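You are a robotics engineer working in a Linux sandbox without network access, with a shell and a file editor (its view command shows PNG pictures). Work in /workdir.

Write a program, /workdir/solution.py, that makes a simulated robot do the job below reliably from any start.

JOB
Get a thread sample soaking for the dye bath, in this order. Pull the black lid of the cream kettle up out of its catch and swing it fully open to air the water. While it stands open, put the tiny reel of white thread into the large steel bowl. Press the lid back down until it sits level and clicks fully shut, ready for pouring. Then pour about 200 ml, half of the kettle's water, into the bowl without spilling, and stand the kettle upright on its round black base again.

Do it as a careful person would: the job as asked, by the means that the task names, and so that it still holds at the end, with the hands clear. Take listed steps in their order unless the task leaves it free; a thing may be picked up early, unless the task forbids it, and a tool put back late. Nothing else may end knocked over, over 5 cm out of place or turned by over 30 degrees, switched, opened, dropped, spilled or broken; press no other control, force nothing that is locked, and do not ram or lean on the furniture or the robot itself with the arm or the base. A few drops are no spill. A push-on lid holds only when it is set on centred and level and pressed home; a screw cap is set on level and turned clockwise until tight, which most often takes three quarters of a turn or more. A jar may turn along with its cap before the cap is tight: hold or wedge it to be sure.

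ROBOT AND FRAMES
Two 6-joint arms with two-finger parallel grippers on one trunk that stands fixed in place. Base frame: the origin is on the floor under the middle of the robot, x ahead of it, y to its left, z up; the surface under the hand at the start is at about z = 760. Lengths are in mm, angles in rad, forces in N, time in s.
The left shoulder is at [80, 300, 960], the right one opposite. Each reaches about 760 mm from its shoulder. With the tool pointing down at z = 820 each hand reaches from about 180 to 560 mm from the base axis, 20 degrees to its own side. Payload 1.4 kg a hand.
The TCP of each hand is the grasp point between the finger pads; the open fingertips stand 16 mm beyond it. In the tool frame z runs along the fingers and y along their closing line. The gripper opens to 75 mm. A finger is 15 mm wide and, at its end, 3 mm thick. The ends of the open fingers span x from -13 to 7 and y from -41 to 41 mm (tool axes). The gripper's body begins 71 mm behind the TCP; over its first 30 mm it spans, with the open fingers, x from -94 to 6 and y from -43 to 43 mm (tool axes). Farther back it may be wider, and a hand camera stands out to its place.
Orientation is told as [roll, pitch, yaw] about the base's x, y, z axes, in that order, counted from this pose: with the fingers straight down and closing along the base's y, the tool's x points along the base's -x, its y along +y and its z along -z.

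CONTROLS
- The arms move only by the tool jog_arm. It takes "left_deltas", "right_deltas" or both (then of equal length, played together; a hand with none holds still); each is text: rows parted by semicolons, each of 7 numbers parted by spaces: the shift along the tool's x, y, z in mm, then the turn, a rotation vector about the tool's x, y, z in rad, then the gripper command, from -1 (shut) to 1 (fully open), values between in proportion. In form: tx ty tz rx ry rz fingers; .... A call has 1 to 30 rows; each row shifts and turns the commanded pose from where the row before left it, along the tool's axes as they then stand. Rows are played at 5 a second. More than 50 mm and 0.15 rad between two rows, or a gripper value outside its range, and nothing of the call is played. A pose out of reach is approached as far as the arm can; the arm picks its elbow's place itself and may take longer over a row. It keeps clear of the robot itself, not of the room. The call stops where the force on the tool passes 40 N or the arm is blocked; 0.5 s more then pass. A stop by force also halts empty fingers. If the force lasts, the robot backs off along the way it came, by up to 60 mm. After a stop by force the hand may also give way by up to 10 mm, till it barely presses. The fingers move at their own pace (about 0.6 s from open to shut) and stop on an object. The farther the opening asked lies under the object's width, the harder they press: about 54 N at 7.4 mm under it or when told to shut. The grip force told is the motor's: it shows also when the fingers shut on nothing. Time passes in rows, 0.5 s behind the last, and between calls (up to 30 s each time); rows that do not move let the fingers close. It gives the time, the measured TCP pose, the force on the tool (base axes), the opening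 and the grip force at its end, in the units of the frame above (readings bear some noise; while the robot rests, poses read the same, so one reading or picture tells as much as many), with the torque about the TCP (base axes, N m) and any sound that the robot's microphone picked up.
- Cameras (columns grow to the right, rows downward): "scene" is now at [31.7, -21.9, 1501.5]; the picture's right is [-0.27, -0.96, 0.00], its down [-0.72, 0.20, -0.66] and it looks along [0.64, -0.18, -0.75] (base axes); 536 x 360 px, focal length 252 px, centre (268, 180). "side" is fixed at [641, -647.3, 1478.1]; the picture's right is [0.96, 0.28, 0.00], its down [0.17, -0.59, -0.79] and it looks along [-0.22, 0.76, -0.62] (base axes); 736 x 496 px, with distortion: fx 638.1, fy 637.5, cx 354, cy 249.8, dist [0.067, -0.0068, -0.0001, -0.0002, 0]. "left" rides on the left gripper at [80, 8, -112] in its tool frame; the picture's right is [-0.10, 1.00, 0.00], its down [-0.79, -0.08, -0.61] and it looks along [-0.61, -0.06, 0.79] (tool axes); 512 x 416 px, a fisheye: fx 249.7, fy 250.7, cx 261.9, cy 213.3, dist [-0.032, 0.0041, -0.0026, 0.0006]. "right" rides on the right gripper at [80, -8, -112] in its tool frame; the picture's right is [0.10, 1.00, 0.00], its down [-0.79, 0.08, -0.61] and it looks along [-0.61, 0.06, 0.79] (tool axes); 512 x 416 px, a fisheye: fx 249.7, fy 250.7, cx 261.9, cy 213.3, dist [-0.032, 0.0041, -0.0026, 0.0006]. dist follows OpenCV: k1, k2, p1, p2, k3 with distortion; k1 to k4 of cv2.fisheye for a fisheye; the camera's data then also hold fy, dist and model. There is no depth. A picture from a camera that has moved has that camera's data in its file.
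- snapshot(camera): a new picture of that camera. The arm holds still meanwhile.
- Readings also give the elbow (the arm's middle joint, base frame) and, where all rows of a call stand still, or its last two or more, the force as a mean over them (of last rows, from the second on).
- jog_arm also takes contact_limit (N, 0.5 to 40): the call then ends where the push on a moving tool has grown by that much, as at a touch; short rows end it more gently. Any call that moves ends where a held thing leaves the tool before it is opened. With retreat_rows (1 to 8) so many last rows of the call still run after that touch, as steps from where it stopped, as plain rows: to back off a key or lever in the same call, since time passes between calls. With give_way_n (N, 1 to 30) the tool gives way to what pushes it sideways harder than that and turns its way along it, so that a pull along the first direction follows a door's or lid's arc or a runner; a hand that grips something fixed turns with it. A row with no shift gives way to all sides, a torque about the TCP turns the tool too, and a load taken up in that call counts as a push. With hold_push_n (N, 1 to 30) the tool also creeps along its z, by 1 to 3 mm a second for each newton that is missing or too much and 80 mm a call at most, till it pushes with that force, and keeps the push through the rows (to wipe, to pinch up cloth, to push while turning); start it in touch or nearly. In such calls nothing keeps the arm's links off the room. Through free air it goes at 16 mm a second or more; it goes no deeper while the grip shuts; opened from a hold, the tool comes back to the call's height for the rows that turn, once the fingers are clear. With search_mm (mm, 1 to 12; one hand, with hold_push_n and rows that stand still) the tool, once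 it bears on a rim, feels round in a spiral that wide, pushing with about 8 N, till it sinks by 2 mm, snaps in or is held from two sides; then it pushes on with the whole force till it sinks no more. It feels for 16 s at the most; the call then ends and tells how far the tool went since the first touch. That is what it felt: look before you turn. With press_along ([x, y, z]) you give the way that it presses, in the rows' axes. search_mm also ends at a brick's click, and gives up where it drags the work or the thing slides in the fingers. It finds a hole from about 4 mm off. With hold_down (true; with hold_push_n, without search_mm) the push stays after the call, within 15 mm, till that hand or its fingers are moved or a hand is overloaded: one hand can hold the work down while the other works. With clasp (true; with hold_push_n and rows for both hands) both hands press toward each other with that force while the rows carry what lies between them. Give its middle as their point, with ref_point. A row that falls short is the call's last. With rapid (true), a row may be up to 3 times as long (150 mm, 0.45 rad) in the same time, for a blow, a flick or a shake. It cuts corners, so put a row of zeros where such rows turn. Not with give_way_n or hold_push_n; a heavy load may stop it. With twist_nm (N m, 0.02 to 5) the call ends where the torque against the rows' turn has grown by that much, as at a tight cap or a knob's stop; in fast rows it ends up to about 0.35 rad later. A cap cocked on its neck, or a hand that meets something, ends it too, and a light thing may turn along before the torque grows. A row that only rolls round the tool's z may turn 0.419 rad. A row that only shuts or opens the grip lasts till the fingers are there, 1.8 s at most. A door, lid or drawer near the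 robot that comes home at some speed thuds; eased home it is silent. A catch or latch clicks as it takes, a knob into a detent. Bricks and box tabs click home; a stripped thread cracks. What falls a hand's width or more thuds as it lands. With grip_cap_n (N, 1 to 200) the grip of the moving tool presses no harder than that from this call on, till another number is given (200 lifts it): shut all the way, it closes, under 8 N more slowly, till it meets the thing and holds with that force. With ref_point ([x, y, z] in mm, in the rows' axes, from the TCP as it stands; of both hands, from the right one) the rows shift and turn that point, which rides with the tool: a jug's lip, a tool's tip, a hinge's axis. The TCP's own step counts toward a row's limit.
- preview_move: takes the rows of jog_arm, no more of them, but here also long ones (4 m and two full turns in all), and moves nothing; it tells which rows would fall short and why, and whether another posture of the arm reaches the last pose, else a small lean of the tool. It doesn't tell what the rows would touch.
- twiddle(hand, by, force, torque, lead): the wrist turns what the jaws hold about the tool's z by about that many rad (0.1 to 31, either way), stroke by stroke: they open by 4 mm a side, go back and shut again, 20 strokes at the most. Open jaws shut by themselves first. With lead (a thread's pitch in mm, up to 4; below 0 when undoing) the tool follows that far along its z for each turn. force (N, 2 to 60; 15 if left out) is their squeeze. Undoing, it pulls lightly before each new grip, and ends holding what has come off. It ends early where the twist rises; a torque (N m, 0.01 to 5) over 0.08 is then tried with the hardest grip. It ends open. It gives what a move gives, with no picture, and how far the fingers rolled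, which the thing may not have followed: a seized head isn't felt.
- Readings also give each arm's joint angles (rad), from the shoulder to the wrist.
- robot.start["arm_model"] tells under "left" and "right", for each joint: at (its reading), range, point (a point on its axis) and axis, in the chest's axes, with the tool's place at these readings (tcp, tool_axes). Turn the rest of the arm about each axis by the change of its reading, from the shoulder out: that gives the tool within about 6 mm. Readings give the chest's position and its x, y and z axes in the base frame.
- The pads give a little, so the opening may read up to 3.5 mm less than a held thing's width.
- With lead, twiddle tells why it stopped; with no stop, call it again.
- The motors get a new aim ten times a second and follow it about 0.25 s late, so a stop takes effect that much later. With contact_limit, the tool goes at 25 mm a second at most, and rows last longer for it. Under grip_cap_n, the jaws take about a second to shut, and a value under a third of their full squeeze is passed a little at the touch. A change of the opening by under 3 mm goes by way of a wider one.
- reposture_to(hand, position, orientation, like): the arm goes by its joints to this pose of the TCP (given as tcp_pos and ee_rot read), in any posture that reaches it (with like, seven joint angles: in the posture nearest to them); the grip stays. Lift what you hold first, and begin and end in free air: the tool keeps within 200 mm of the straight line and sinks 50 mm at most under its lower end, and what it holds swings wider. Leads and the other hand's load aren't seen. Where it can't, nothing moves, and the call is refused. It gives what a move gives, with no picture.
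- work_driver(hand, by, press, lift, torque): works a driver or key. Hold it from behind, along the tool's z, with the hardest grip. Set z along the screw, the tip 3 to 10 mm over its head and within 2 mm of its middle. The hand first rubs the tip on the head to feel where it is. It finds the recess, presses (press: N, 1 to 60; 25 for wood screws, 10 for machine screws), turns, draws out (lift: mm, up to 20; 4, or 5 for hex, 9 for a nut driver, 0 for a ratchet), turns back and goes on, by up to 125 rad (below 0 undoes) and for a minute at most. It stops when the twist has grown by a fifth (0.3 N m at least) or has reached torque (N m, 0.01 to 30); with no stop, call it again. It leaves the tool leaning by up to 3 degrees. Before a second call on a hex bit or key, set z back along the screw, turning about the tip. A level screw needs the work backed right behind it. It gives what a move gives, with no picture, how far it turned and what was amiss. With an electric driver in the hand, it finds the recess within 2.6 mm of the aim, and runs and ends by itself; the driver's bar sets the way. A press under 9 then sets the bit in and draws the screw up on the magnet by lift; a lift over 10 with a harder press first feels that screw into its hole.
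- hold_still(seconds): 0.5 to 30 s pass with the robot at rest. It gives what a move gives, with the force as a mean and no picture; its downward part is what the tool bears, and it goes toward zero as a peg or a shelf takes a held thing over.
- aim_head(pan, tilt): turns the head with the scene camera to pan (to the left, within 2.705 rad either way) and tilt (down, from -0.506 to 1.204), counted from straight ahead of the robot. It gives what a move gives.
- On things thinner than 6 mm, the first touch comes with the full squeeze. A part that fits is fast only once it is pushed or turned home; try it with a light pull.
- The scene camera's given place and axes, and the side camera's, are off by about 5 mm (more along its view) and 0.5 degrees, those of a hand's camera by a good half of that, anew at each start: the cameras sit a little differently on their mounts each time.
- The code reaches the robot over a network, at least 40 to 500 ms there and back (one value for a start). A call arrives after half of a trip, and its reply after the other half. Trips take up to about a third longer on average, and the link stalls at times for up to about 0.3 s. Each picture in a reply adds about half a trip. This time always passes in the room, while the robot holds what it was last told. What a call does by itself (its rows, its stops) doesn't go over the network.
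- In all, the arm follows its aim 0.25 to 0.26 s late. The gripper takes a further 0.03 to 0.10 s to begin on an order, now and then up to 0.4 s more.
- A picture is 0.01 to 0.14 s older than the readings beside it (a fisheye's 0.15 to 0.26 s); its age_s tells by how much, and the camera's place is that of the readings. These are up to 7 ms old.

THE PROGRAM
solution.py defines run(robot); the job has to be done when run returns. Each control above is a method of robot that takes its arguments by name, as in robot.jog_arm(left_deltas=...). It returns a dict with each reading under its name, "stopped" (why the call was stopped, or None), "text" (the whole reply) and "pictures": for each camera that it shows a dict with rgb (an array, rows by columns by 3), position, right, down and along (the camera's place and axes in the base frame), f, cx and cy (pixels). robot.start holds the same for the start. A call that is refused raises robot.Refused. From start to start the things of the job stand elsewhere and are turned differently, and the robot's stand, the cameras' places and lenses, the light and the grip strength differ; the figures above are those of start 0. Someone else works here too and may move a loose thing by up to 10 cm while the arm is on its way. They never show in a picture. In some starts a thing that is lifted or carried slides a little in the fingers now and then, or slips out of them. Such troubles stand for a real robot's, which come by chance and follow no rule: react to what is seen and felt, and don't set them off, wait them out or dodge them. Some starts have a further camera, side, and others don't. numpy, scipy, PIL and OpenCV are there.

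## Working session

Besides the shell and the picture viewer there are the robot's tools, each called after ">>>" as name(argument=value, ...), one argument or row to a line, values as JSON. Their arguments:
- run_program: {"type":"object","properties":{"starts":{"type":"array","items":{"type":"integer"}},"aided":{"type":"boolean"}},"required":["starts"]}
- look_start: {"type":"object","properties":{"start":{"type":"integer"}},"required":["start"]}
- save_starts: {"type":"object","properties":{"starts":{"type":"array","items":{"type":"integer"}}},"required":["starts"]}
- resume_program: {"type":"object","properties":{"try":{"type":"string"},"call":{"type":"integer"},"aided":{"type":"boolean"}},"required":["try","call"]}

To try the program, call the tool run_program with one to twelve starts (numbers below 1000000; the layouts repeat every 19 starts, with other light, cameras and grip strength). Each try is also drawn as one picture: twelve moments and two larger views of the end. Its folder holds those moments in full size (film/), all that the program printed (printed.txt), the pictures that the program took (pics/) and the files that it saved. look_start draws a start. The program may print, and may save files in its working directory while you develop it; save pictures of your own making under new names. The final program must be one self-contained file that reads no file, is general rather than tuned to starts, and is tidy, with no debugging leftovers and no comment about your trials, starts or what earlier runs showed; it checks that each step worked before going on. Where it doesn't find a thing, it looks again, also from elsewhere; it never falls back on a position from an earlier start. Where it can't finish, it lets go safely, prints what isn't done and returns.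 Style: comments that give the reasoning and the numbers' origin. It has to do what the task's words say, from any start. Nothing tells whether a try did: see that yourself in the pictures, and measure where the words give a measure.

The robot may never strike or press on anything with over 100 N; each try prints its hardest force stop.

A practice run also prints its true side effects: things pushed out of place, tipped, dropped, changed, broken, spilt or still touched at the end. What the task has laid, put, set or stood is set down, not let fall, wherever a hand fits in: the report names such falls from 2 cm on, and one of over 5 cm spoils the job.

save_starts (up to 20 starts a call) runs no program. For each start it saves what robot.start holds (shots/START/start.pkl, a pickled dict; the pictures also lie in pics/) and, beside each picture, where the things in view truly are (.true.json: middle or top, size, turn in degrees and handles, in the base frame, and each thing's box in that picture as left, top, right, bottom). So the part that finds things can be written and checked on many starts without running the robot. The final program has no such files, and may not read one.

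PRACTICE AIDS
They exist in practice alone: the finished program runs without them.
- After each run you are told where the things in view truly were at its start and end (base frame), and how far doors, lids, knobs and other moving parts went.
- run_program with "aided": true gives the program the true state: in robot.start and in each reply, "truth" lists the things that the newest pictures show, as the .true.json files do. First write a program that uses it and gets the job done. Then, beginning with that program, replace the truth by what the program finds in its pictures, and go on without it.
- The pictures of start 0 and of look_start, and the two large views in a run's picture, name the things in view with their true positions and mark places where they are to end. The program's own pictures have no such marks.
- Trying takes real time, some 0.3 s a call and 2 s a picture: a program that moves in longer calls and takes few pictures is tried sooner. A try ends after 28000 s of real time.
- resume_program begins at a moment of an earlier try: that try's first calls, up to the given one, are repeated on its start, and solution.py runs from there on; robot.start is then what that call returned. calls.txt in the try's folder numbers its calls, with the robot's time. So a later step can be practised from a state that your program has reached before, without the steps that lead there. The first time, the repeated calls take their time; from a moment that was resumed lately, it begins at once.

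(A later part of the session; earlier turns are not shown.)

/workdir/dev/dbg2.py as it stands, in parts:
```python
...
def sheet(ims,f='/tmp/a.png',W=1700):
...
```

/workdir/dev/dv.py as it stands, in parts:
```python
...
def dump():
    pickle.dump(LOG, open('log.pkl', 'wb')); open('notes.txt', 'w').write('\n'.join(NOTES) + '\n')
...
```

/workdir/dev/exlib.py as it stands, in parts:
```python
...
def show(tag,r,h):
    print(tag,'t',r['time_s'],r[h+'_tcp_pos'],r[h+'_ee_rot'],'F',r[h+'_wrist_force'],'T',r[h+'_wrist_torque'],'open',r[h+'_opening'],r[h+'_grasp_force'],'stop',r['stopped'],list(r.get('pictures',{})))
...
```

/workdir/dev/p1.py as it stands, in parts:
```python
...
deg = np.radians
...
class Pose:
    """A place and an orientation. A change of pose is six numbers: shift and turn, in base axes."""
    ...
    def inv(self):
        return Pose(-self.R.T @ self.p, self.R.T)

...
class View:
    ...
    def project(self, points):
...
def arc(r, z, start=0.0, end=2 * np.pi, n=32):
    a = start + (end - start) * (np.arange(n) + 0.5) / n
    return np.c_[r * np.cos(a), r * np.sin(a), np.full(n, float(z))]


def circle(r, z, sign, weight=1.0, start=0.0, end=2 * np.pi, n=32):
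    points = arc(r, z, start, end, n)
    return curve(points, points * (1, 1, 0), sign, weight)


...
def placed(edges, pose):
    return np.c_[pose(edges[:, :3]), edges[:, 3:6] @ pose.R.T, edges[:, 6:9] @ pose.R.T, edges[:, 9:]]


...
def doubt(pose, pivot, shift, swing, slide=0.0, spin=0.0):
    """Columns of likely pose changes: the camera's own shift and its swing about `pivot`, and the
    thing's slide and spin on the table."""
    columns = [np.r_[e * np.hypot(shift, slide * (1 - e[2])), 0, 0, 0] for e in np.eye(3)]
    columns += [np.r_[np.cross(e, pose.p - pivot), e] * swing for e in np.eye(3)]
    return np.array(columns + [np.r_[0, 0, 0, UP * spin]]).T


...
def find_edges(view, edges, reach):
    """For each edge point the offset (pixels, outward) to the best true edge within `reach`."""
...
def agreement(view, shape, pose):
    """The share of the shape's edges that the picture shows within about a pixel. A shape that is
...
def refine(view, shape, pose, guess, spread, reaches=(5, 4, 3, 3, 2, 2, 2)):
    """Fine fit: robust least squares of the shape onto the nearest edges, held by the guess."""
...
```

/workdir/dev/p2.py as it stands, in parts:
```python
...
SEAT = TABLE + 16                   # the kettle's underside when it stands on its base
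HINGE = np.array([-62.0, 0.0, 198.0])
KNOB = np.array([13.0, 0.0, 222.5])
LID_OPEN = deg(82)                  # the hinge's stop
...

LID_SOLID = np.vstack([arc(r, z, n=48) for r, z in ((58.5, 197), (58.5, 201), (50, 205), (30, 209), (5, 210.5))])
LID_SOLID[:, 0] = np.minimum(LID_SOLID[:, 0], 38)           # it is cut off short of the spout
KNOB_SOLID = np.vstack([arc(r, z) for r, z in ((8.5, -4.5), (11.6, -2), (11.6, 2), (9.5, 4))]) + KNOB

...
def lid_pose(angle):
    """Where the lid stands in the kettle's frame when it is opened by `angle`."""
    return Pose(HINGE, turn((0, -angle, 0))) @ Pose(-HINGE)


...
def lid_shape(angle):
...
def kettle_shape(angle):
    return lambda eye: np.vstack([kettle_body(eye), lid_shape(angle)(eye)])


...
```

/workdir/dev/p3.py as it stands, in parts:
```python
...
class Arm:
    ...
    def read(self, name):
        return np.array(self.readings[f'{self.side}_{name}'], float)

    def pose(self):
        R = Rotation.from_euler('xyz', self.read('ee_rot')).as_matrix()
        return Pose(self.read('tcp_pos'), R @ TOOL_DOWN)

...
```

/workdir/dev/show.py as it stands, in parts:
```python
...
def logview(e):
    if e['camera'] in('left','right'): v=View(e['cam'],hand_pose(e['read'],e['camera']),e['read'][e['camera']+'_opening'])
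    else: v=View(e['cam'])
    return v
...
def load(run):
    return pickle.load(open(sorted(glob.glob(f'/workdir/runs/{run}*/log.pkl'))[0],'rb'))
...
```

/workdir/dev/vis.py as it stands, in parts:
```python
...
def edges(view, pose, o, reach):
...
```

View /tmp/a.png

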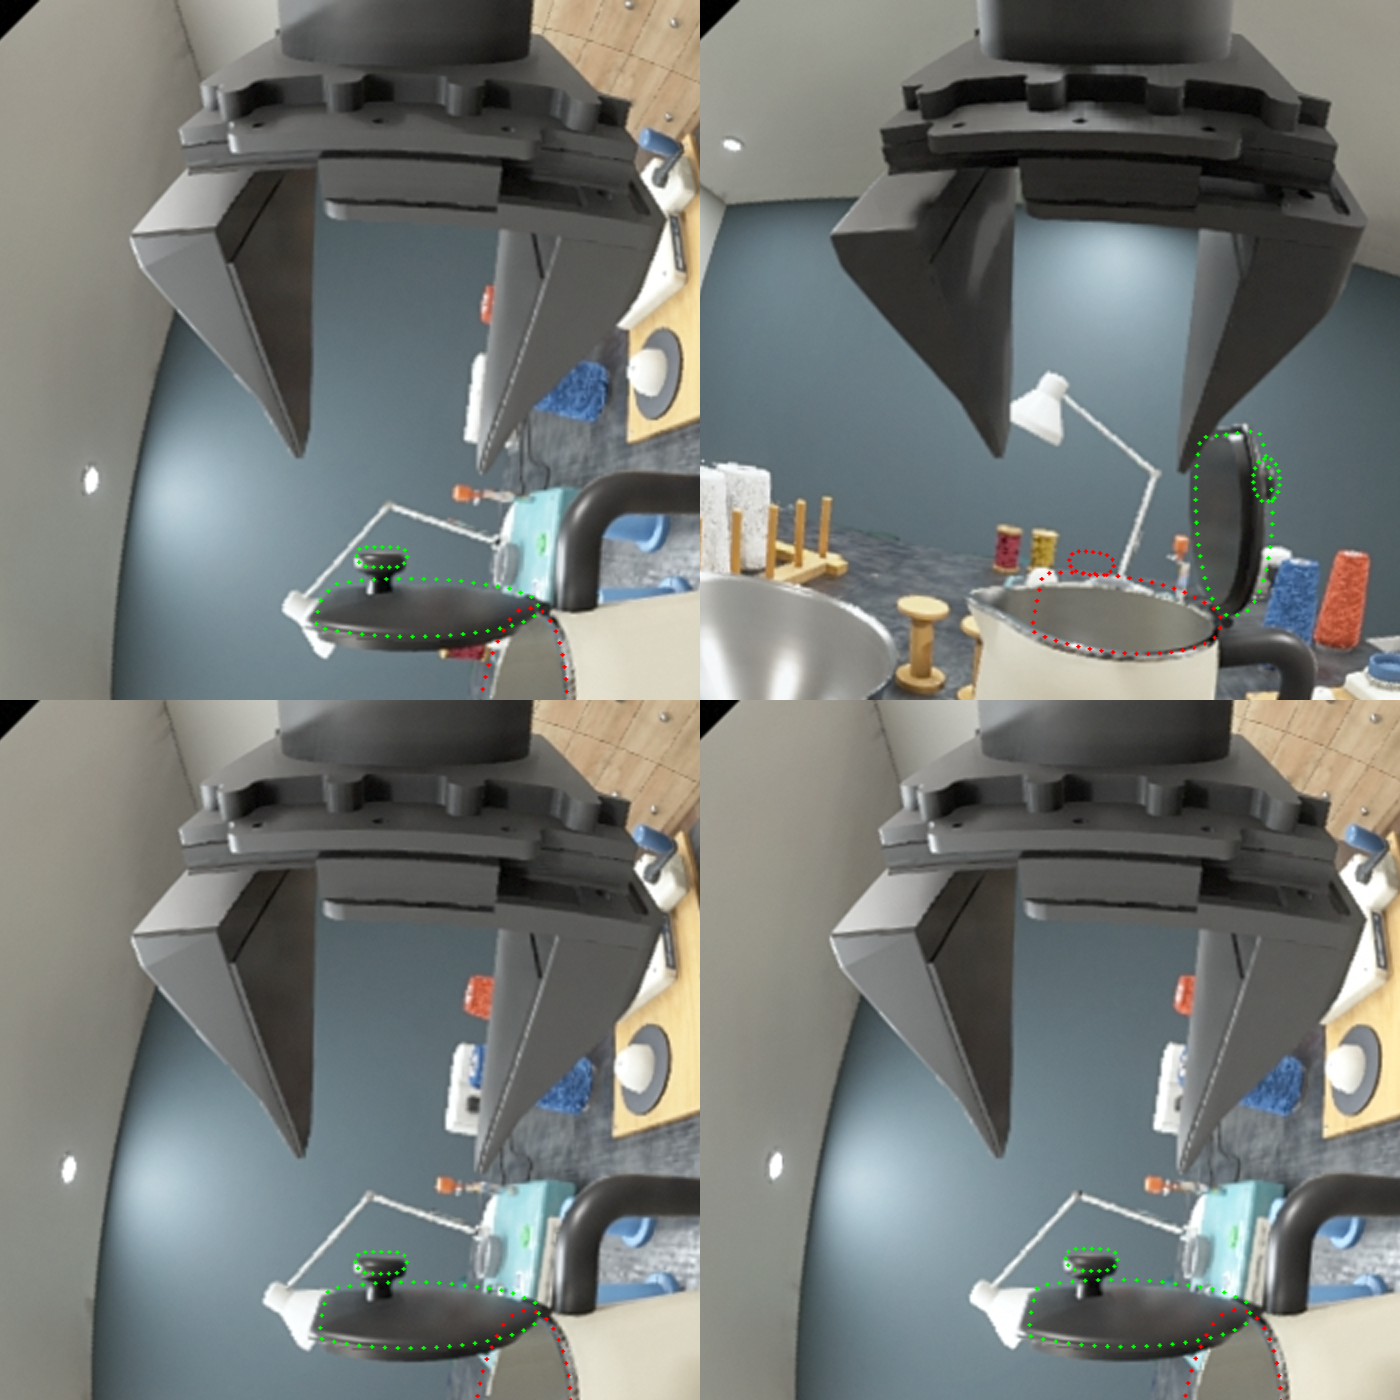

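```bash
cd /workdir/dev; cat > t26.py <<'EOF'
import sys
exec(open('/workdir/dev/show.py').read().split("if __name__")[0])
def note(*a): pass
D=[]
for p in sorted(glob.glob('/workdir/runs/02[1-4]*/log.pkl')):
    for e in pickle.load(open(p,'rb')):
        if e['camera']!='right' or not e['truth'] or not e['fits']: continue
        t=[x for x in e['truth'] if x['name']=='kettle lid']
        if not t: continue
        f=e['fits'][0]
        if f['name'] not in('kettle_body','kettle_shape'): continue
        D.append(dict(run=p.split('/')[3],n=e['n'],ang=t[0]['now'],name=f['name'],e=e,f=f))
pickle.dump(D,open('/tmp/lids.pkl','wb'))
print(len(D), sum(d['ang']>40 for d in D), sum(d['name']=='kettle_body' for d in D))
print(sorted(set(round(d['ang'],1) for d in D)))
ims=[]
for d in [d for d in D if d['ang']>40 and d['name']=='kettle_shape'][::2][:6]:
    v=logview(d['e']); k=Pose(*d['f']['pose'])
    c=v.project(k(lid_pose(deg(82))(np.array([0,0,205.]))))
    S=4; x0,y0=int(c[0]-110),int(c[1]-50)
    im=cv2.resize((255*(v.rgb/255)**.5).astype(np.uint8),None,fx=S,fy=S,interpolation=cv2.INTER_CUBIC)
    o=lid_shape(deg(d['ang']))(k.inv()(v.pose.p))
    for p in v.project(k(o[:,:3])): cv2.circle(im,tuple((((p+.5)*S-.5)*16).astype(int).tolist()),24,(0,255,0),-1,cv2.LINE_AA,4)
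    im=im[max(y0,0)*S:(y0+110)*S,max(x0,0)*S+160:(x0+210)*S]
    ims.append(np.ascontiguousarray(im[::-1,::-1])); print(d['run'],d['n'],d['ang'])
sheet(ims)
EOF
python3 t26.py
```

```text
179 69 88
[-0.0, 81.7, 81.8, 81.9, 82.0]
021_start1 66 82.0
021_start17 59 82.0
021_start5 61 81.8
022_start6 31 81.8
022_start9 65 82.0
023_start6 48 82.0
```

View /tmp/a.png

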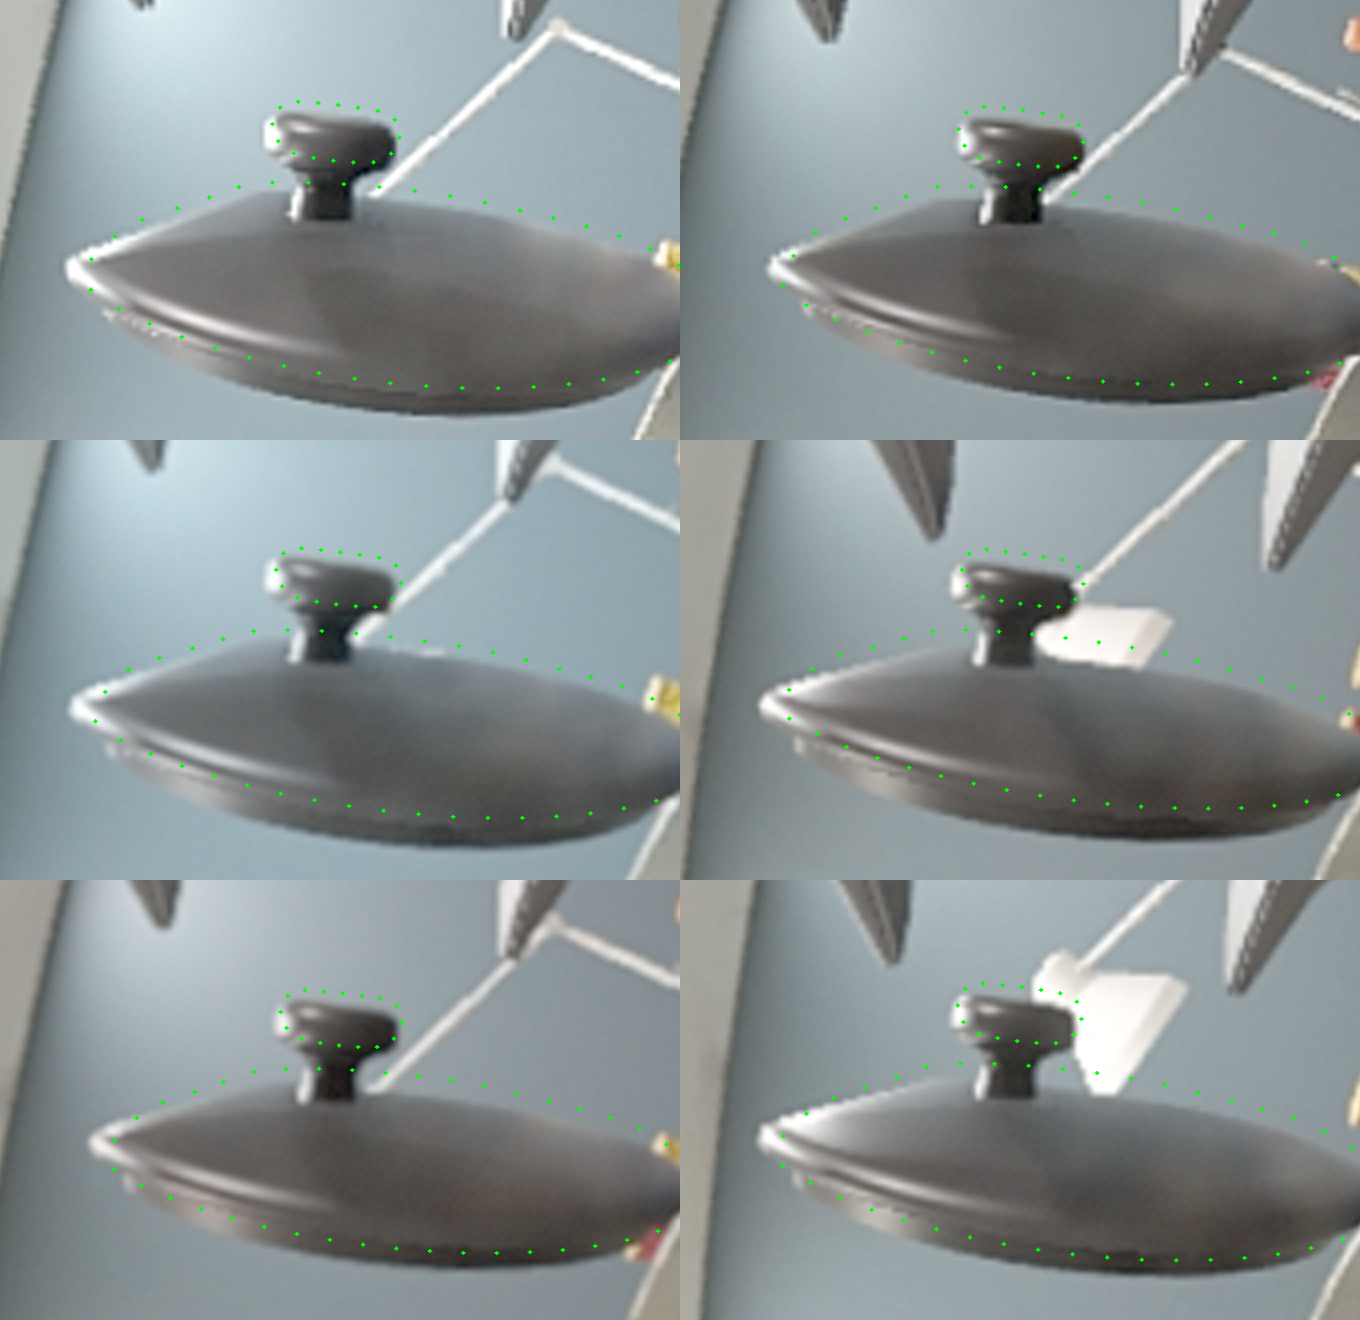

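```bash
cd /workdir/dev; cat > t27.py <<'EOF'
import sys
exec(open('/workdir/dev/show.py').read().split("if __name__")[0])
def note(*a): pass
D=pickle.load(open('/tmp/lids.pkl','rb'))
D=[d for d in D if d['f']['score']>0.65]
rng=np.random.default_rng(0)
op=[d for d in D if d['ang']>40]; sh=[d for d in D if d['ang']<40]
S=[op[i] for i in rng.permutation(len(op))[:40]]+[sh[i] for i in rng.permutation(len(sh))[:30]]
for d in S:
    d['v']=logview(d['e']); d['k']=Pose(*d['f']['pose'])
names='hx hz R z0 z1 d50 d30 d5 rs zs cut kx kz kr'.split()
P=dict(hx=-62,hz=199,R=59.5,z0=197,z1=199.5,d50=203.5,d30=207.5,d5=209.5,rs=54,zs=191,cut=38.5,kx=13,kz=222,kr=11.6)
def setp(P):
    global HINGE,KNOB,LID_SOLID,KNOB_SOLID,LID_TOP
    HINGE=np.array([P['hx'],0,P['hz']]); KNOB=np.array([P['kx'],0,P['kz']])
    LID_SOLID=np.vstack([arc(r,z,n=48) for r,z in((P['rs'],P['zs']),(P['R'],P['z0']),(P['R'],P['z1']),(50,P['d50']),(30,P['d30']),(5,P['d5']))])
    LID_SOLID[:,0]=np.minimum(LID_SOLID[:,0],P['cut'])
    KNOB_SOLID=np.vstack([arc(r+P['kr']-11.6,z) for r,z in((8.5,-4.5),(11.6,-2),(11.6,2),(9.5,4))])+KNOB
def soft(d):
    v,k=d['v'],d['k']; edges=placed(lid_shape(deg(d['ang']))(k.inv()(v.pose.p)),k)
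    _,_,off,st,seen=find_edges(v,edges,4)
    return (np.minimum(2*st,1)*(0.5*np.exp(-0.4*off**2)+0.5*np.exp(-0.1*off**2)))@edges[:,10]/max(seen@edges[:,10],.5*edges[:,10].sum())
def total(): return np.mean([soft(d) for d in S])
def repose():
    for d in S:
        g=d['k']; d['k']=refine(d['v'],kettle_shape(deg(d['ang'])),g,g,doubt(g,d['v'].pivot,5,deg(2),5,.1))
print('old',total())
for it,step in enumerate((1.5,1,1,.6,.6,.4)):
    setp(P); repose(); cur=total()
    for n in names:
        for s in (step,-step):
            while True:
                Q=dict(P); Q[n]+=s; setp(Q); t=total()
                if t>cur+1e-4: P,cur=Q,t
                else: break
    setp(P); print(it,round(cur,3),{k:round(v,1) for k,v in P.items()},[round(np.mean([agreement(d['v'],lid_shape(deg(d['ang'])),d['k']) for d in G]),2) for G in (S[:40],S[40:])],round(np.mean([agreement(d['v'],kettle_body,d['k']) for d in S]),3),flush=True)
EOF
time python3 t27.py
```

```text
old 0.4334855157428216
0 0.63 {'hx': -62, 'hz': 199, 'R': 58.0, 'z0': 195.5, 'z1': 199.5, 'd50': 203.5, 'd30': 207.5, 'd5': 206.5, 'rs': 54, 'zs': 191, 'cut': 40.0, 'kx': 13, 'kz': 220.5, 'kr': 11.6} [np.float64(0.71), np.float64(0.4)] 0.851
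1 0.661 {'hx': -62, 'hz': 199, 'R': 58.0, 'z0': 195.5, 'z1': 200.5, 'd50': 202.5, 'd30': 207.5, 'd5': 206.5, 'rs': 54, 'zs': 191, 'cut': 40.0, 'kx': 12, 'kz': 220.5, 'kr': 10.6} [np.float64(0.75), np.float64(0.43)] 0.856
2 0.663 {'hx': -62, 'hz': 199, 'R': 58.0, 'z0': 196.5, 'z1': 200.5, 'd50': 202.5, 'd30': 206.5, 'd5': 205.5, 'rs': 54, 'zs': 191, 'cut': 40.0, 'kx': 12, 'kz': 220.5, 'kr': 10.6} [np.float64(0.77), np.float64(0.42)] 0.856
3 0.667 {'hx': -62, 'hz': 199, 'R': 58.0, 'z0': 196.5, 'z1': 200.5, 'd50': 203.1, 'd30': 206.5, 'd5': 204.9, 'rs': 53.4, 'zs': 191, 'cut': 40.0, 'kx': 12, 'kz': 219.9, 'kr': 10.6} [np.float64(0.76), np.float64(0.43)] 0.856
4 0.668 {'hx': -62, 'hz': 199, 'R': 58.0, 'z0': 196.5, 'z1': 200.5, 'd50': 203.1, 'd30': 206.5, 'd5': 206.1, 'rs': 53.4, 'zs': 191, 'cut': 40.0, 'kx': 12, 'kz': 219.9, 'kr': 10.6} [np.float64(0.77), np.float64(0.43)] 0.856
5 0.67 {'hx': -62, 'hz': 199, 'R': 58.0, 'z0': 196.5, 'z1': 200.5, 'd50': 202.7, 'd30': 206.5, 'd5': 206.1, 'rs': 53.0, 'zs': 191, 'cut': 40.0, 'kx': 12, 'kz': 219.9, 'kr': 10.6} [np.float64(0.77), np.float64(0.43)] 0.856
real	1m12.687s
user	1m10.837s
sys	0m1.360s
```

```bash
cd /workdir/dev; cat > t28.py <<'EOF'
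exec(open('/workdir/dev/t27.py').read().split("print('old'")[0])
P={'hx': -62, 'hz': 199, 'R': 58.0, 'z0': 196.5, 'z1': 200.5, 'd50': 202.7, 'd30': 206.5, 'd5': 207.5, 'rs': 53.0, 'zs': 191, 'cut': 40.0, 'kx': 12.5, 'kz': 220.3, 'kr': 11.0}
setp(P); repose()
ims=[]
for d in S[40:46]+S[:2]:
    v=d['v']; k=d['k']
    o=lid_shape(deg(d['ang']))(k.inv()(v.pose.p)); uv=v.project(k(o[:,:3])); c=(uv.min(0)+uv.max(0))/2
    Sx=4; x0,y0=int(c[0]-85),int(c[1]-42)
    im=cv2.resize((255*(v.rgb/255)**.5).astype(np.uint8),None,fx=Sx,fy=Sx,interpolation=cv2.INTER_CUBIC)
    for p in uv: cv2.circle(im,tuple((((p+.5)*Sx-.5)*16).astype(int).tolist()),24,(0,255,0),-1,cv2.LINE_AA,4)
    im=im[max(y0,0)*Sx:(y0+84)*Sx,max(x0,0)*Sx:(x0+170)*Sx]
    ims.append(np.ascontiguousarray(im[::-1,::-1])); print(d['run'],d['n'],d['ang'],agreement(v,lid_shape(deg(d['ang'])),k))
sheet(ims)
EOF
python3 t28.py
```

```text
024_start10 91 -0.0 0.11350415861416976
024_start14 106 -0.0 0.3158670996977452
021_start16 9 -0.0 0.5815731383191434
024_start14 108 -0.0 0.2623288775590477
024_start10 8 -0.0 0.6061723061509017
021_start5 8 -0.0 0.6161602109820922
022_start4 67 82.0 0.8328903832376425
024_start6 80 82.0 0.7395684755869936
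```

View /tmp/a.png

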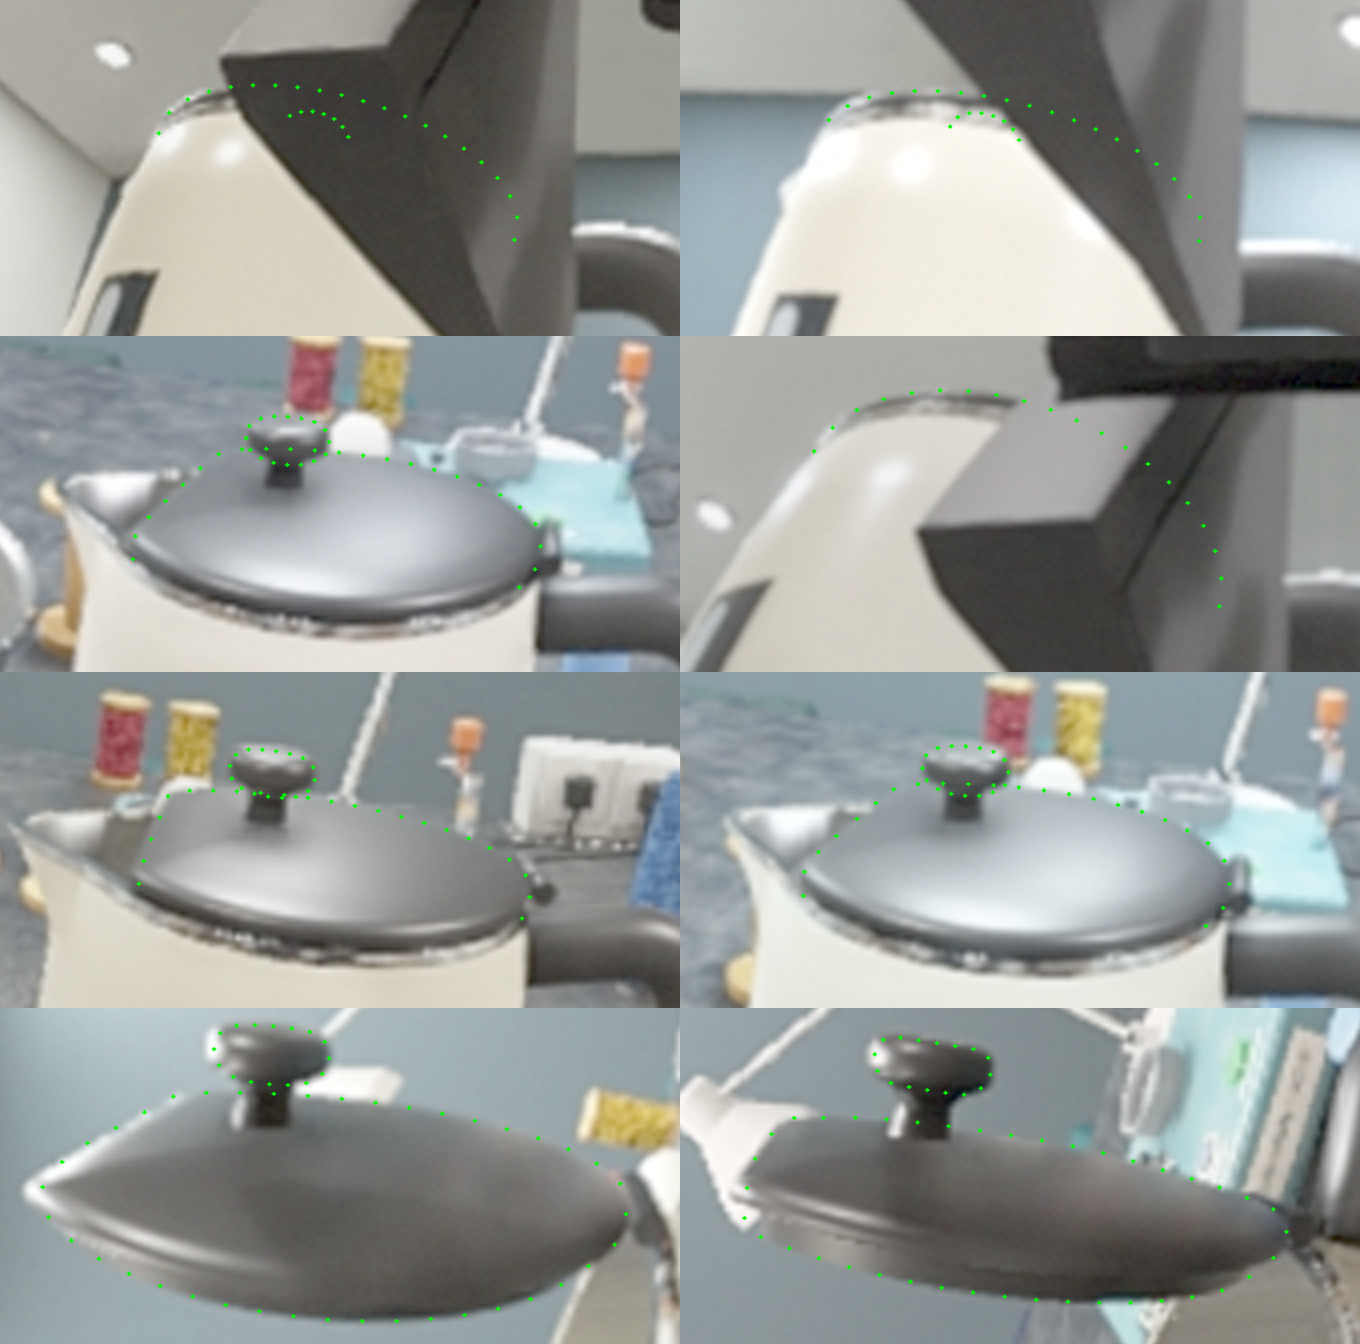

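```bash
cd /workdir/dev; cp p2.py p2_v2.py; cat ed.py; python3 - <<'EOF'
s=open('p2.py').read()
s=s.replace("HINGE = np.array([-62.0, 0.0, 198.0])\nKNOB = np.array([13.0, 0.0, 222.5])","HINGE = np.array([-62.0, 0.0, 199.0])\nKNOB = np.array([12.5, 0.0, 220.5])")
s=s.replace("((58.5, 197), (58.5, 201), (50, 205), (30, 209), (5, 210.5))","((53, 191), (58, 196.5), (58, 200.5), (50, 203), (30, 206.5), (5, 207.5))")
s=s.replace("np.minimum(LID_SOLID[:, 0], 38) ","np.minimum(LID_SOLID[:, 0], 40) ")
s=s.replace("((8.5, -4.5), (11.6, -2), (11.6, 2), (9.5, 4))","((8, -4.5), (11, -2), (11, 2), (9, 4))")
open('p2.py','w').write(s)
EOF
cat > t29.py <<'EOF'
exec(open('/workdir/dev/show.py').read().split("if __name__")[0])
def note(*a): pass
D=[d for d in pickle.load(open('/tmp/lids.pkl','rb')) if d['name']=='kettle_body' and d['f']['score']>0.55]
for d in D:
    v=logview(d['e']); k=Pose(*d['f']['pose'])
    sc=np.array([agreement(v,lid_shape(deg(a)),k) for a in range(0,90)])
    roll=np.degrees(np.arcsin(abs(v.pose.R[2,0])))
    near=abs(np.arange(90)-d['ang'])<15
    print(d['run'],d['n'],'true',d['ang'],'best',sc.argmax(),'%.2f'%sc[near].max(),'other %.2f @%d'%(sc[~near].max(),np.where(near,0,sc).argmax()),'roll %.0f'%roll,'body %.2f'%d['f']['score'], '<<<' if abs(sc.argmax()-d['ang'])>3 or sc[near].max()-sc[~near].max()<.15 else '')
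EOF
python3 t29.py
```

```text
class F:
    def __init__(s,n): s.n=n; s.s=open(n).read()
    def sub(s,a,b,n=1):
        assert s.s.count(a)==n,(s.s.count(a),a); s.s=s.s.replace(a,b); return s
    def between(s,a,b,new):
        i=s.s.index(a); j=s.s.index(b,i) if b else len(s.s); s.s=s.s[:i]+new+s.s[j:]; return s
    def save(s): open(s.n,'w').write(s.s)
021_start1 9 true -0.0 best 1 0.64 other 0.43 @16 roll 5 body 0.92 
021_start1 21 true 82.0 best 82 0.63 other 0.24 @0 roll 70 body 0.79 
021_start1 63 true 82.0 best 82 0.78 other 0.20 @45 roll 70 body 0.88 
021_start1 76 true -0.0 best 0 0.57 other 0.24 @53 roll 12 body 0.93 
021_start16 9 true -0.0 best 0 0.59 other 0.45 @17 roll 5 body 0.92 <<<
021_start16 22 true 82.0 best 82 0.82 other 0.21 @50 roll 75 body 0.85 
021_start16 74 true 82.0 best 83 0.72 other 0.20 @47 roll 69 body 0.86 
021_start16 87 true -0.0 best 1 0.53 other 0.33 @16 roll 5 body 0.94 
021_start17 8 true -0.0 best 1 0.62 other 0.51 @15 roll 4 body 0.92 <<<
021_start17 22 true 82.0 best 82 0.55 other 0.21 @42 roll 77 body 0.84 
021_start17 57 true 82.0 best 82 0.79 other 0.21 @5 roll 70 body 0.89 
021_start17 70 true -0.0 best 1 0.74 other 0.22 @65 roll 6 body 0.95 
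021_start2 9 true -0.0 best 1 0.59 other 0.43 @15 roll 5 body 0.91 
021_start2 23 true 82.0 best 82 0.82 other 0.19 @57 roll 74 body 0.85 
021_start2 64 true 82.0 best 82 0.69 other 0.18 @55 roll 70 body 0.88 
021_start2 78 true -0.0 best 3 0.48 other 0.30 @15 roll 7 body 0.95 
021_start3 9 true -0.0 best 0 0.58 other 0.36 @15 roll 5 body 0.94 
021_start3 25 true 82.0 best 82 0.77 other 0.19 @45 roll 78 body 0.88 
021_start5 8 true -0.0 best 0 0.60 other 0.34 @15 roll 4 body 0.93 
021_start5 20 true 81.8 best 82 0.79 other 0.21 @51 roll 73 body 0.87 
021_start5 58 true 81.8 best 82 0.71 other 0.19 @46 roll 69 body 0.84 
021_start5 73 true -0.0 best 0 0.53 other 0.22 @63 roll 6 body 0.93 
022_start3 57 true -0.0 best 1 0.57 other 0.39 @20 roll 5 body 0.94 
022_start3 72 true 82.0 best 82 0.76 other 0.19 @52 roll 77 body 0.90 
022_start4 9 true -0.0 best 0 0.59 other 0.44 @16 roll 5 body 0.91 
022_start4 25 true 82.0 best 82 0.77 other 0.19 @47 roll 74 body 0.85 
022_start4 65 true 82.0 best 81 0.51 other 0.17 @53 roll 70 body 0.83 
022_start4 78 true -0.0 best 0 0.53 other 0.23 @61 roll 10 body 0.92 
022_start6 8 true -0.0 best 1 0.60 other 0.41 @15 roll 4 body 0.93 
022_start6 28 true 81.8 best 82 0.83 other 0.19 @6 roll 71 body 0.83 
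022_start6 51 true 82.0 best 82 0.84 other 0.18 @6 roll 70 body 0.84 
022_start6 64 true 82.0 best 82 0.71 other 0.19 @57 roll 70 body 0.83 
022_start7 11 true -0.0 best 1 0.56 other 0.50 @18 roll 5 body 0.90 <<<
022_start7 22 true 82.0 best 82 0.82 other 0.20 @50 roll 75 body 0.83 
022_start8 10 true -0.0 best 0 0.56 other 0.36 @16 roll 5 body 0.91 
022_start8 22 true 82.0 best 82 0.83 other 0.19 @49 roll 72 body 0.83 
022_start9 8 true -0.0 best 0 0.60 other 0.43 @16 roll 4 body 0.92 
022_start9 22 true 82.0 best 82 0.76 other 0.21 @51 roll 76 body 0.86 
022_start9 63 true 82.0 best 82 0.72 other 0.21 @49 roll 70 body 0.86 
022_start9 77 true -0.0 best 1 0.53 other 0.25 @69 roll 6 body 0.93 
023_start3 10 true -0.0 best 0 0.54 other 0.41 @17 roll 5 body 0.93 <<<
023_start3 26 true 82.0 best 82 0.72 other 0.18 @46 roll 78 body 0.87 
023_start3 70 true 82.0 best 81 0.45 other 0.22 @48 roll 70 body 0.83 
023_start3 84 true -0.0 best 1 0.55 other 0.31 @15 roll 3 body 0.94 
023_start6 8 true -0.0 best 1 0.60 other 0.42 @15 roll 4 body 0.93 
023_start6 25 true -0.0 best 1 0.59 other 0.32 @18 roll 5 body 0.94 
023_start6 45 true 82.0 best 82 0.81 other 0.21 @45 roll 71 body 0.85 
023_start6 63 true 82.0 best 82 0.84 other 0.35 @1 roll 71 body 0.82 
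023_start7 9 true -0.0 best 1 0.58 other 0.39 @15 roll 5 body 0.90 
023_start7 20 true 81.9 best 82 0.68 other 0.21 @50 roll 75 body 0.84 
023_start7 59 true 81.9 best 81 0.55 other 0.18 @46 roll 69 body 0.81 
023_start7 76 true -0.0 best 1 0.52 other 0.30 @15 roll 6 body 0.93 
023_start8 9 true -0.0 best 0 0.58 other 0.33 @15 roll 4 body 0.92 
023_start8 22 true 82.0 best 81 0.56 other 0.18 @49 roll 72 body 0.80 
023_start8 77 true 82.0 best 82 0.66 other 0.18 @46 roll 69 body 0.85 
023_start8 91 true -0.0 best 1 0.62 other 0.25 @63 roll 7 body 0.94 
023_start9 8 true -0.0 best 0 0.61 other 0.39 @15 roll 4 body 0.92 
023_start9 22 true 81.7 best 82 0.79 other 0.22 @54 roll 76 body 0.87 
023_start9 61 true 81.7 best 82 0.72 other 0.20 @49 roll 69 body 0.86 
023_start9 77 true -0.0 best 0 0.50 other 0.23 @51 roll 6 body 0.94 
024_start10 8 true -0.0 best 0 0.59 other 0.32 @67 roll 5 body 0.88 
024_start10 26 true 82.0 best 83 0.53 other 0.47 @5 roll 77 body 0.60 <<<
024_start10 65 true 82.0 best 82 0.69 other 0.47 @0 roll 75 body 0.88 
024_start10 81 true -0.0 best 0 0.65 other 0.25 @30 roll 4 body 0.89 
024_start11 8 true -0.0 best 1 0.56 other 0.30 @58 roll 5 body 0.87 
024_start11 22 true 82.0 best 82 0.73 other 0.42 @12 roll 80 body 0.92 
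024_start11 77 true 82.0 best 82 0.73 other 0.46 @1 roll 73 body 0.90 
024_start11 92 true -0.0 best 0 0.64 other 0.25 @20 roll 7 body 0.88 
024_start12 8 true -0.0 best 1 0.54 other 0.30 @61 roll 5 body 0.87 
024_start12 19 true 81.8 best 82 0.74 other 0.43 @2 roll 82 body 0.91 
024_start12 26 true 81.8 best 77 0.58 other 0.41 @2 roll 5 body 0.88 <<<
024_start12 38 true 82.0 best 82 0.74 other 0.48 @10 roll 81 body 0.93 
024_start12 45 true 82.0 best 81 0.53 other 0.46 @3 roll 4 body 0.87 <<<
024_start12 60 true 82.0 best 82 0.72 other 0.45 @12 roll 81 body 0.92 
024_start12 101 true 82.0 best 1 0.43 other 0.47 @1 roll 74 body 0.57 <<<
024_start12 118 true -0.0 best 0 0.64 other 0.28 @15 roll 3 body 0.88 
024_start13 8 true -0.0 best 1 0.53 other 0.29 @60 roll 5 body 0.86 
024_start13 22 true 82.0 best 82 0.73 other 0.41 @0 roll 81 body 0.92 
024_start13 61 true 82.0 best 82 0.63 other 0.38 @4 roll 74 body 0.90 
024_start13 77 true -0.0 best 0 0.56 other 0.22 @24 roll 5 body 0.87 
024_start14 9 true -0.0 best 0 0.55 other 0.29 @23 roll 5 body 0.84 
024_start14 25 true 81.9 best 82 0.64 other 0.31 @1 roll 78 body 0.86 
024_start14 82 true 81.9 best 82 0.63 other 0.35 @2 roll 74 body 0.85 
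024_start14 96 true -0.0 best 0 0.64 other 0.24 @21 roll 8 body 0.83 
024_start6 9 true -0.0 best 1 0.58 other 0.33 @59 roll 5 body 0.86 
024_start6 22 true 82.0 best 82 0.64 other 0.44 @2 roll 86 body 0.93 
024_start6 77 true 82.0 best 82 0.71 other 0.44 @1 roll 75 body 0.91 
024_start6 91 true -0.0 best 0 0.63 other 0.26 @31 roll 4 body 0.85 
```

```bash
cd /workdir/dev; ./show.py 024_start10 26 65 024_start12 101 024_start6 77 --full --H=520; grep -v watch ../runs/024_start12/notes.txt | grep -E '#(9[0-9]|10[0-9]|11[0-9]) ' | cut -c1-200
```

```text
#91 t=160 place pitch 72
      fit #95 bowl_shape 0.7 [ 15.5 -12.5  13.1] [-3.  -1.6  0.6]
#95 t=163 floor 20.60
      fit #99 kettle_round 0.85 [-7.3  2.9  5.7] [ 0.1 -0.   0. ]
      fit #99 kettle_round 0.65 [-0.1  8.1  4.1] [ 0.3 -0.   0.1]
      fit #99 kettle_body 0.9 [-2.4  1.   4. ] [-0.  -0.  -0.2]
      fit #99 kettle_body 0.65 [-0.4  3.2  1.4] [ 0.1 -0.   0.2]
      fit #99 bowl_shape 0.86 [-16.4  -1.1  10. ] [ 0.1 -0.5  0.1]
#99 t=171 survey 0.90 0.86 <[ 545.3 -141.1  785.7] [-0.  -0.  89.8]> <[578.6 123.9 770. ] [ 0.1 -0.5  0.1]>
      fit #101 kettle_body 0.57 [27.6  3.8 -1. ] [ 0.4  0.3 -4.2]
#101 t=179 lid 0.00
      fit #104 kettle_shape 0.74 [-12.7  11.8   1.7] [ 2.2 -0.8  3.1]
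#113 t=203 click True 0
      fit #118 kettle_body 0.88 [-3.9  1.2  2.1] [ 0.3 -0.3  1. ]
#118 t=208 lid 0.00
```

View /tmp/a.png

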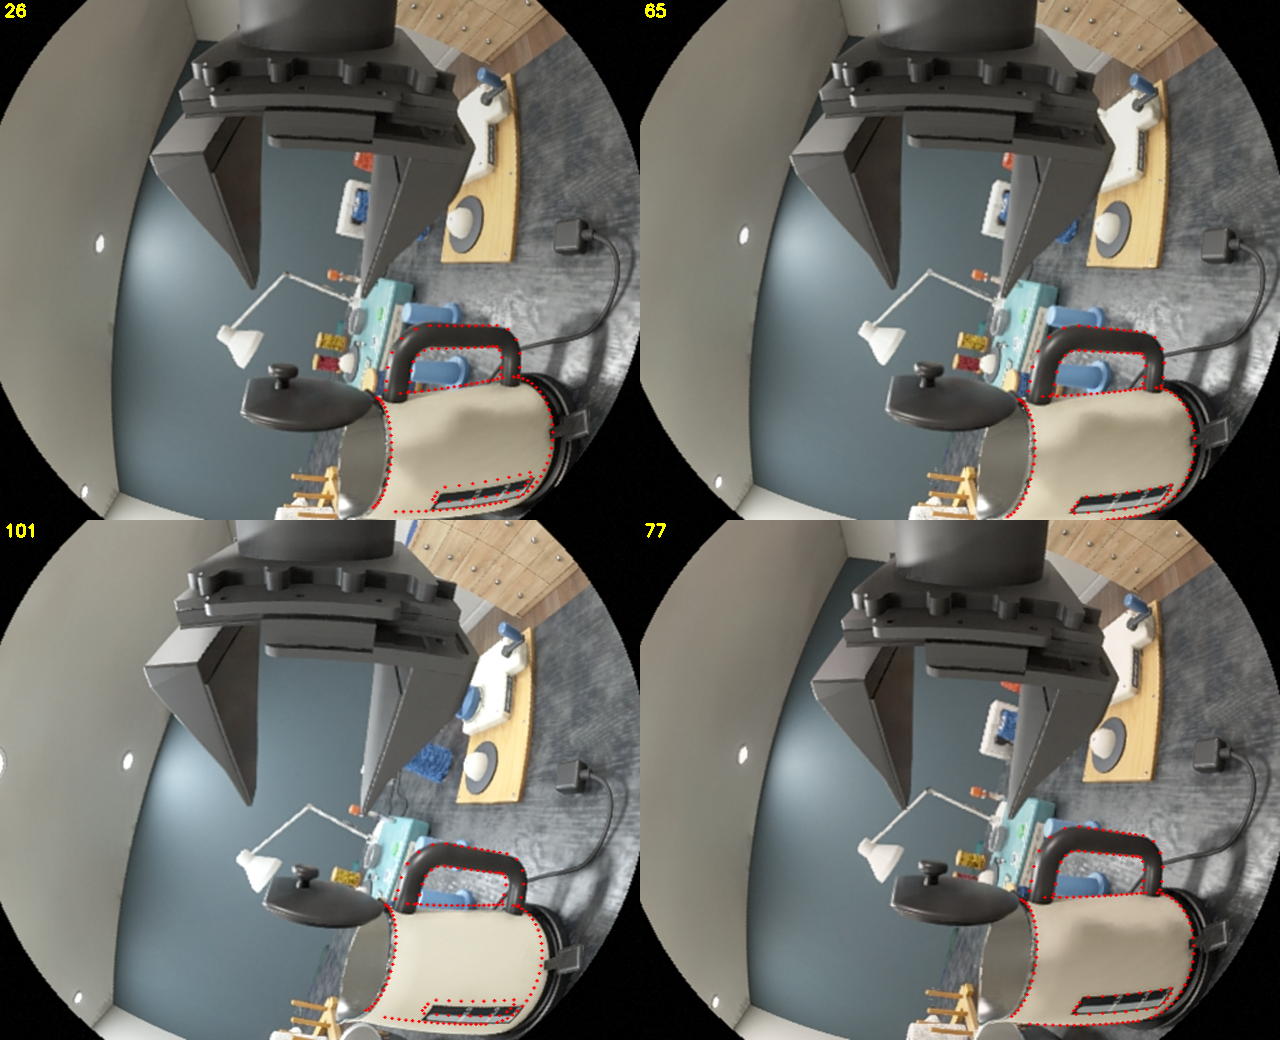

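```bash
cd /workdir/dev; sed -n 8,24p ../runs/024_start10/calls.txt; cat t22.py | head -40; python3 - <<'EOF'
import pickle,glob,numpy as np
np.set_printoptions(precision=2,suppress=True,linewidth=200)
s=pickle.load(open(sorted(glob.glob('/workdir/shots/*/start.pkl'))[0],'rb'))
print(np.array(s['arm_model']['right']['range']))
for p in sorted(glob.glob('/workdir/runs/024*/log.pkl')):
    for e in pickle.load(open(p,'rb')):
        if e['camera']=='right' and e['fits'] and e['n']<30: print(p.split('/')[3],e['n'],np.array(e['read']['right_joint angles']))
EOF
```

```text
8 16.9 s snapshot
9 19.2 s jog_arm
10 20.0 s jog_arm
11 20.2 s snapshot
12 22.8 s jog_arm
13 23.6 s jog_arm
14 24.4 s jog_arm
15 25.3 s jog_arm
16 26.9 s jog_arm
17 32.4 s jog_arm
18 33.9 s jog_arm
19 36.1 s jog_arm
20 40.2 s jog_arm
21 41.3 s aim_head
22 41.6 s snapshot
23 50.1 s jog_arm
24 51.0 s jog_arm
exec(open('p1.py').read()+open('p2.py').read()+open('p3.py').read()+open('p4.py').read())
import pickle,json,sys
np.set_printoptions(precision=2,suppress=True,linewidth=200)
def note(*a): pass
class R: pass
def job(s):
    r=R(); r.start=pickle.load(open(f'/workdir/shots/{s}/start.pkl','rb')); return Job(r)
def margin(arm,pose):
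    q,miss=arm.posture(pose); lo,hi=np.array(arm.robot.start['arm_model'][arm.side]['range'])[JOINTS].T
    m=np.minimum(q[JOINTS]-lo,hi-q[JOINTS]); arm.readings[arm.side+'_joint angles']=q
    return f'{m.min():.2f}j{m.argmin()}'+(f'!{miss:.0f}' if miss>1 else '')
if __name__=='__main__':
  for x in (510,560,610):
    for y in (-90,-140,-190):
        J=job(0); k=standing(x,y,SEAT,np.pi/2); o=[]
        for lid in (0,40,82):
            J.lid=deg(lid)
            o.append(' '.join(margin(J.right,J.at_knob(k,p,b)) for p,b in (((35,130),(30,55),(30,3),(30,113)) if lid!=40 else ((30,3),))))
        g=Pose(HANDLE, pointing(deg(15), deg(-90))); J=job(0)
        o.append(' '.join(margin(J.right,k@g.back(b)) for b in (120,45,-10)))
        print(x,y,' | '.join(o))
  J=job(0); J.lid=deg(82); print(J.right.posture(J.at_knob(standing(560,-190,SEAT,np.pi/2),30,113)))
[[-2.58  3.02]
 [-1.54  2.06]
 [ 0.    0.  ]
 [ 0.03  3.05]
 [-1.54  1.54]
 [ 0.03  3.11]
 [-2.06  2.06]]
024_start10 8 [ 0.64 -0.01  0.    1.76  0.53  2.19  0.46]
024_start10 11 [0.56 0.14 0.   1.81 0.15 2.12 0.37]
024_start10 26 [-0.42 -0.01  0.    2.2  -0.28  0.55  1.22]
024_start11 8 [0.66 0.02 0.   1.73 0.56 2.22 0.49]
024_start11 11 [0.55 0.15 0.   1.79 0.19 2.13 0.34]
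024_start11 22 [-0.26 -0.11  0.    2.4  -0.55  0.87  1.44]
024_start12 8 [ 0.67 -0.01  0.    1.75  0.56  2.22  0.49]
024_start12 10 [0.55 0.15 0.   1.78 0.21 2.15 0.41]
024_start12 19 [-0.25 -0.11  0.    2.48 -0.66  0.92  1.51]
024_start12 26 [ 0.66 -0.01  0.    1.76  0.53  2.21  0.47]
024_start12 29 [-0.11 -0.01  0.    2.24 -0.42  1.03  1.29]
024_start13 8 [0.65 0.01 0.   1.74 0.53 2.19 0.46]
024_start13 10 [0.55 0.15 0.   1.78 0.18 2.14 0.35]
024_start13 22 [-0.26 -0.09  0.    2.43 -0.62  0.87  1.48]
024_start14 9 [0.67 0.33 0.   1.36 0.6  2.23 0.5 ]
024_start14 12 [0.58 0.43 0.   1.46 0.29 2.16 0.35]
024_start14 25 [-0.09  0.07  0.    2.23 -0.51  1.04  1.44]
024_start6 9 [ 0.55 -0.11  0.    1.86  0.48  2.12  0.39]
024_start6 11 [0.42 0.03 0.   1.92 0.08 2.01 0.33]
024_start6 22 [-0.43  0.01  0.    2.42 -0.81  0.7   1.56]
```

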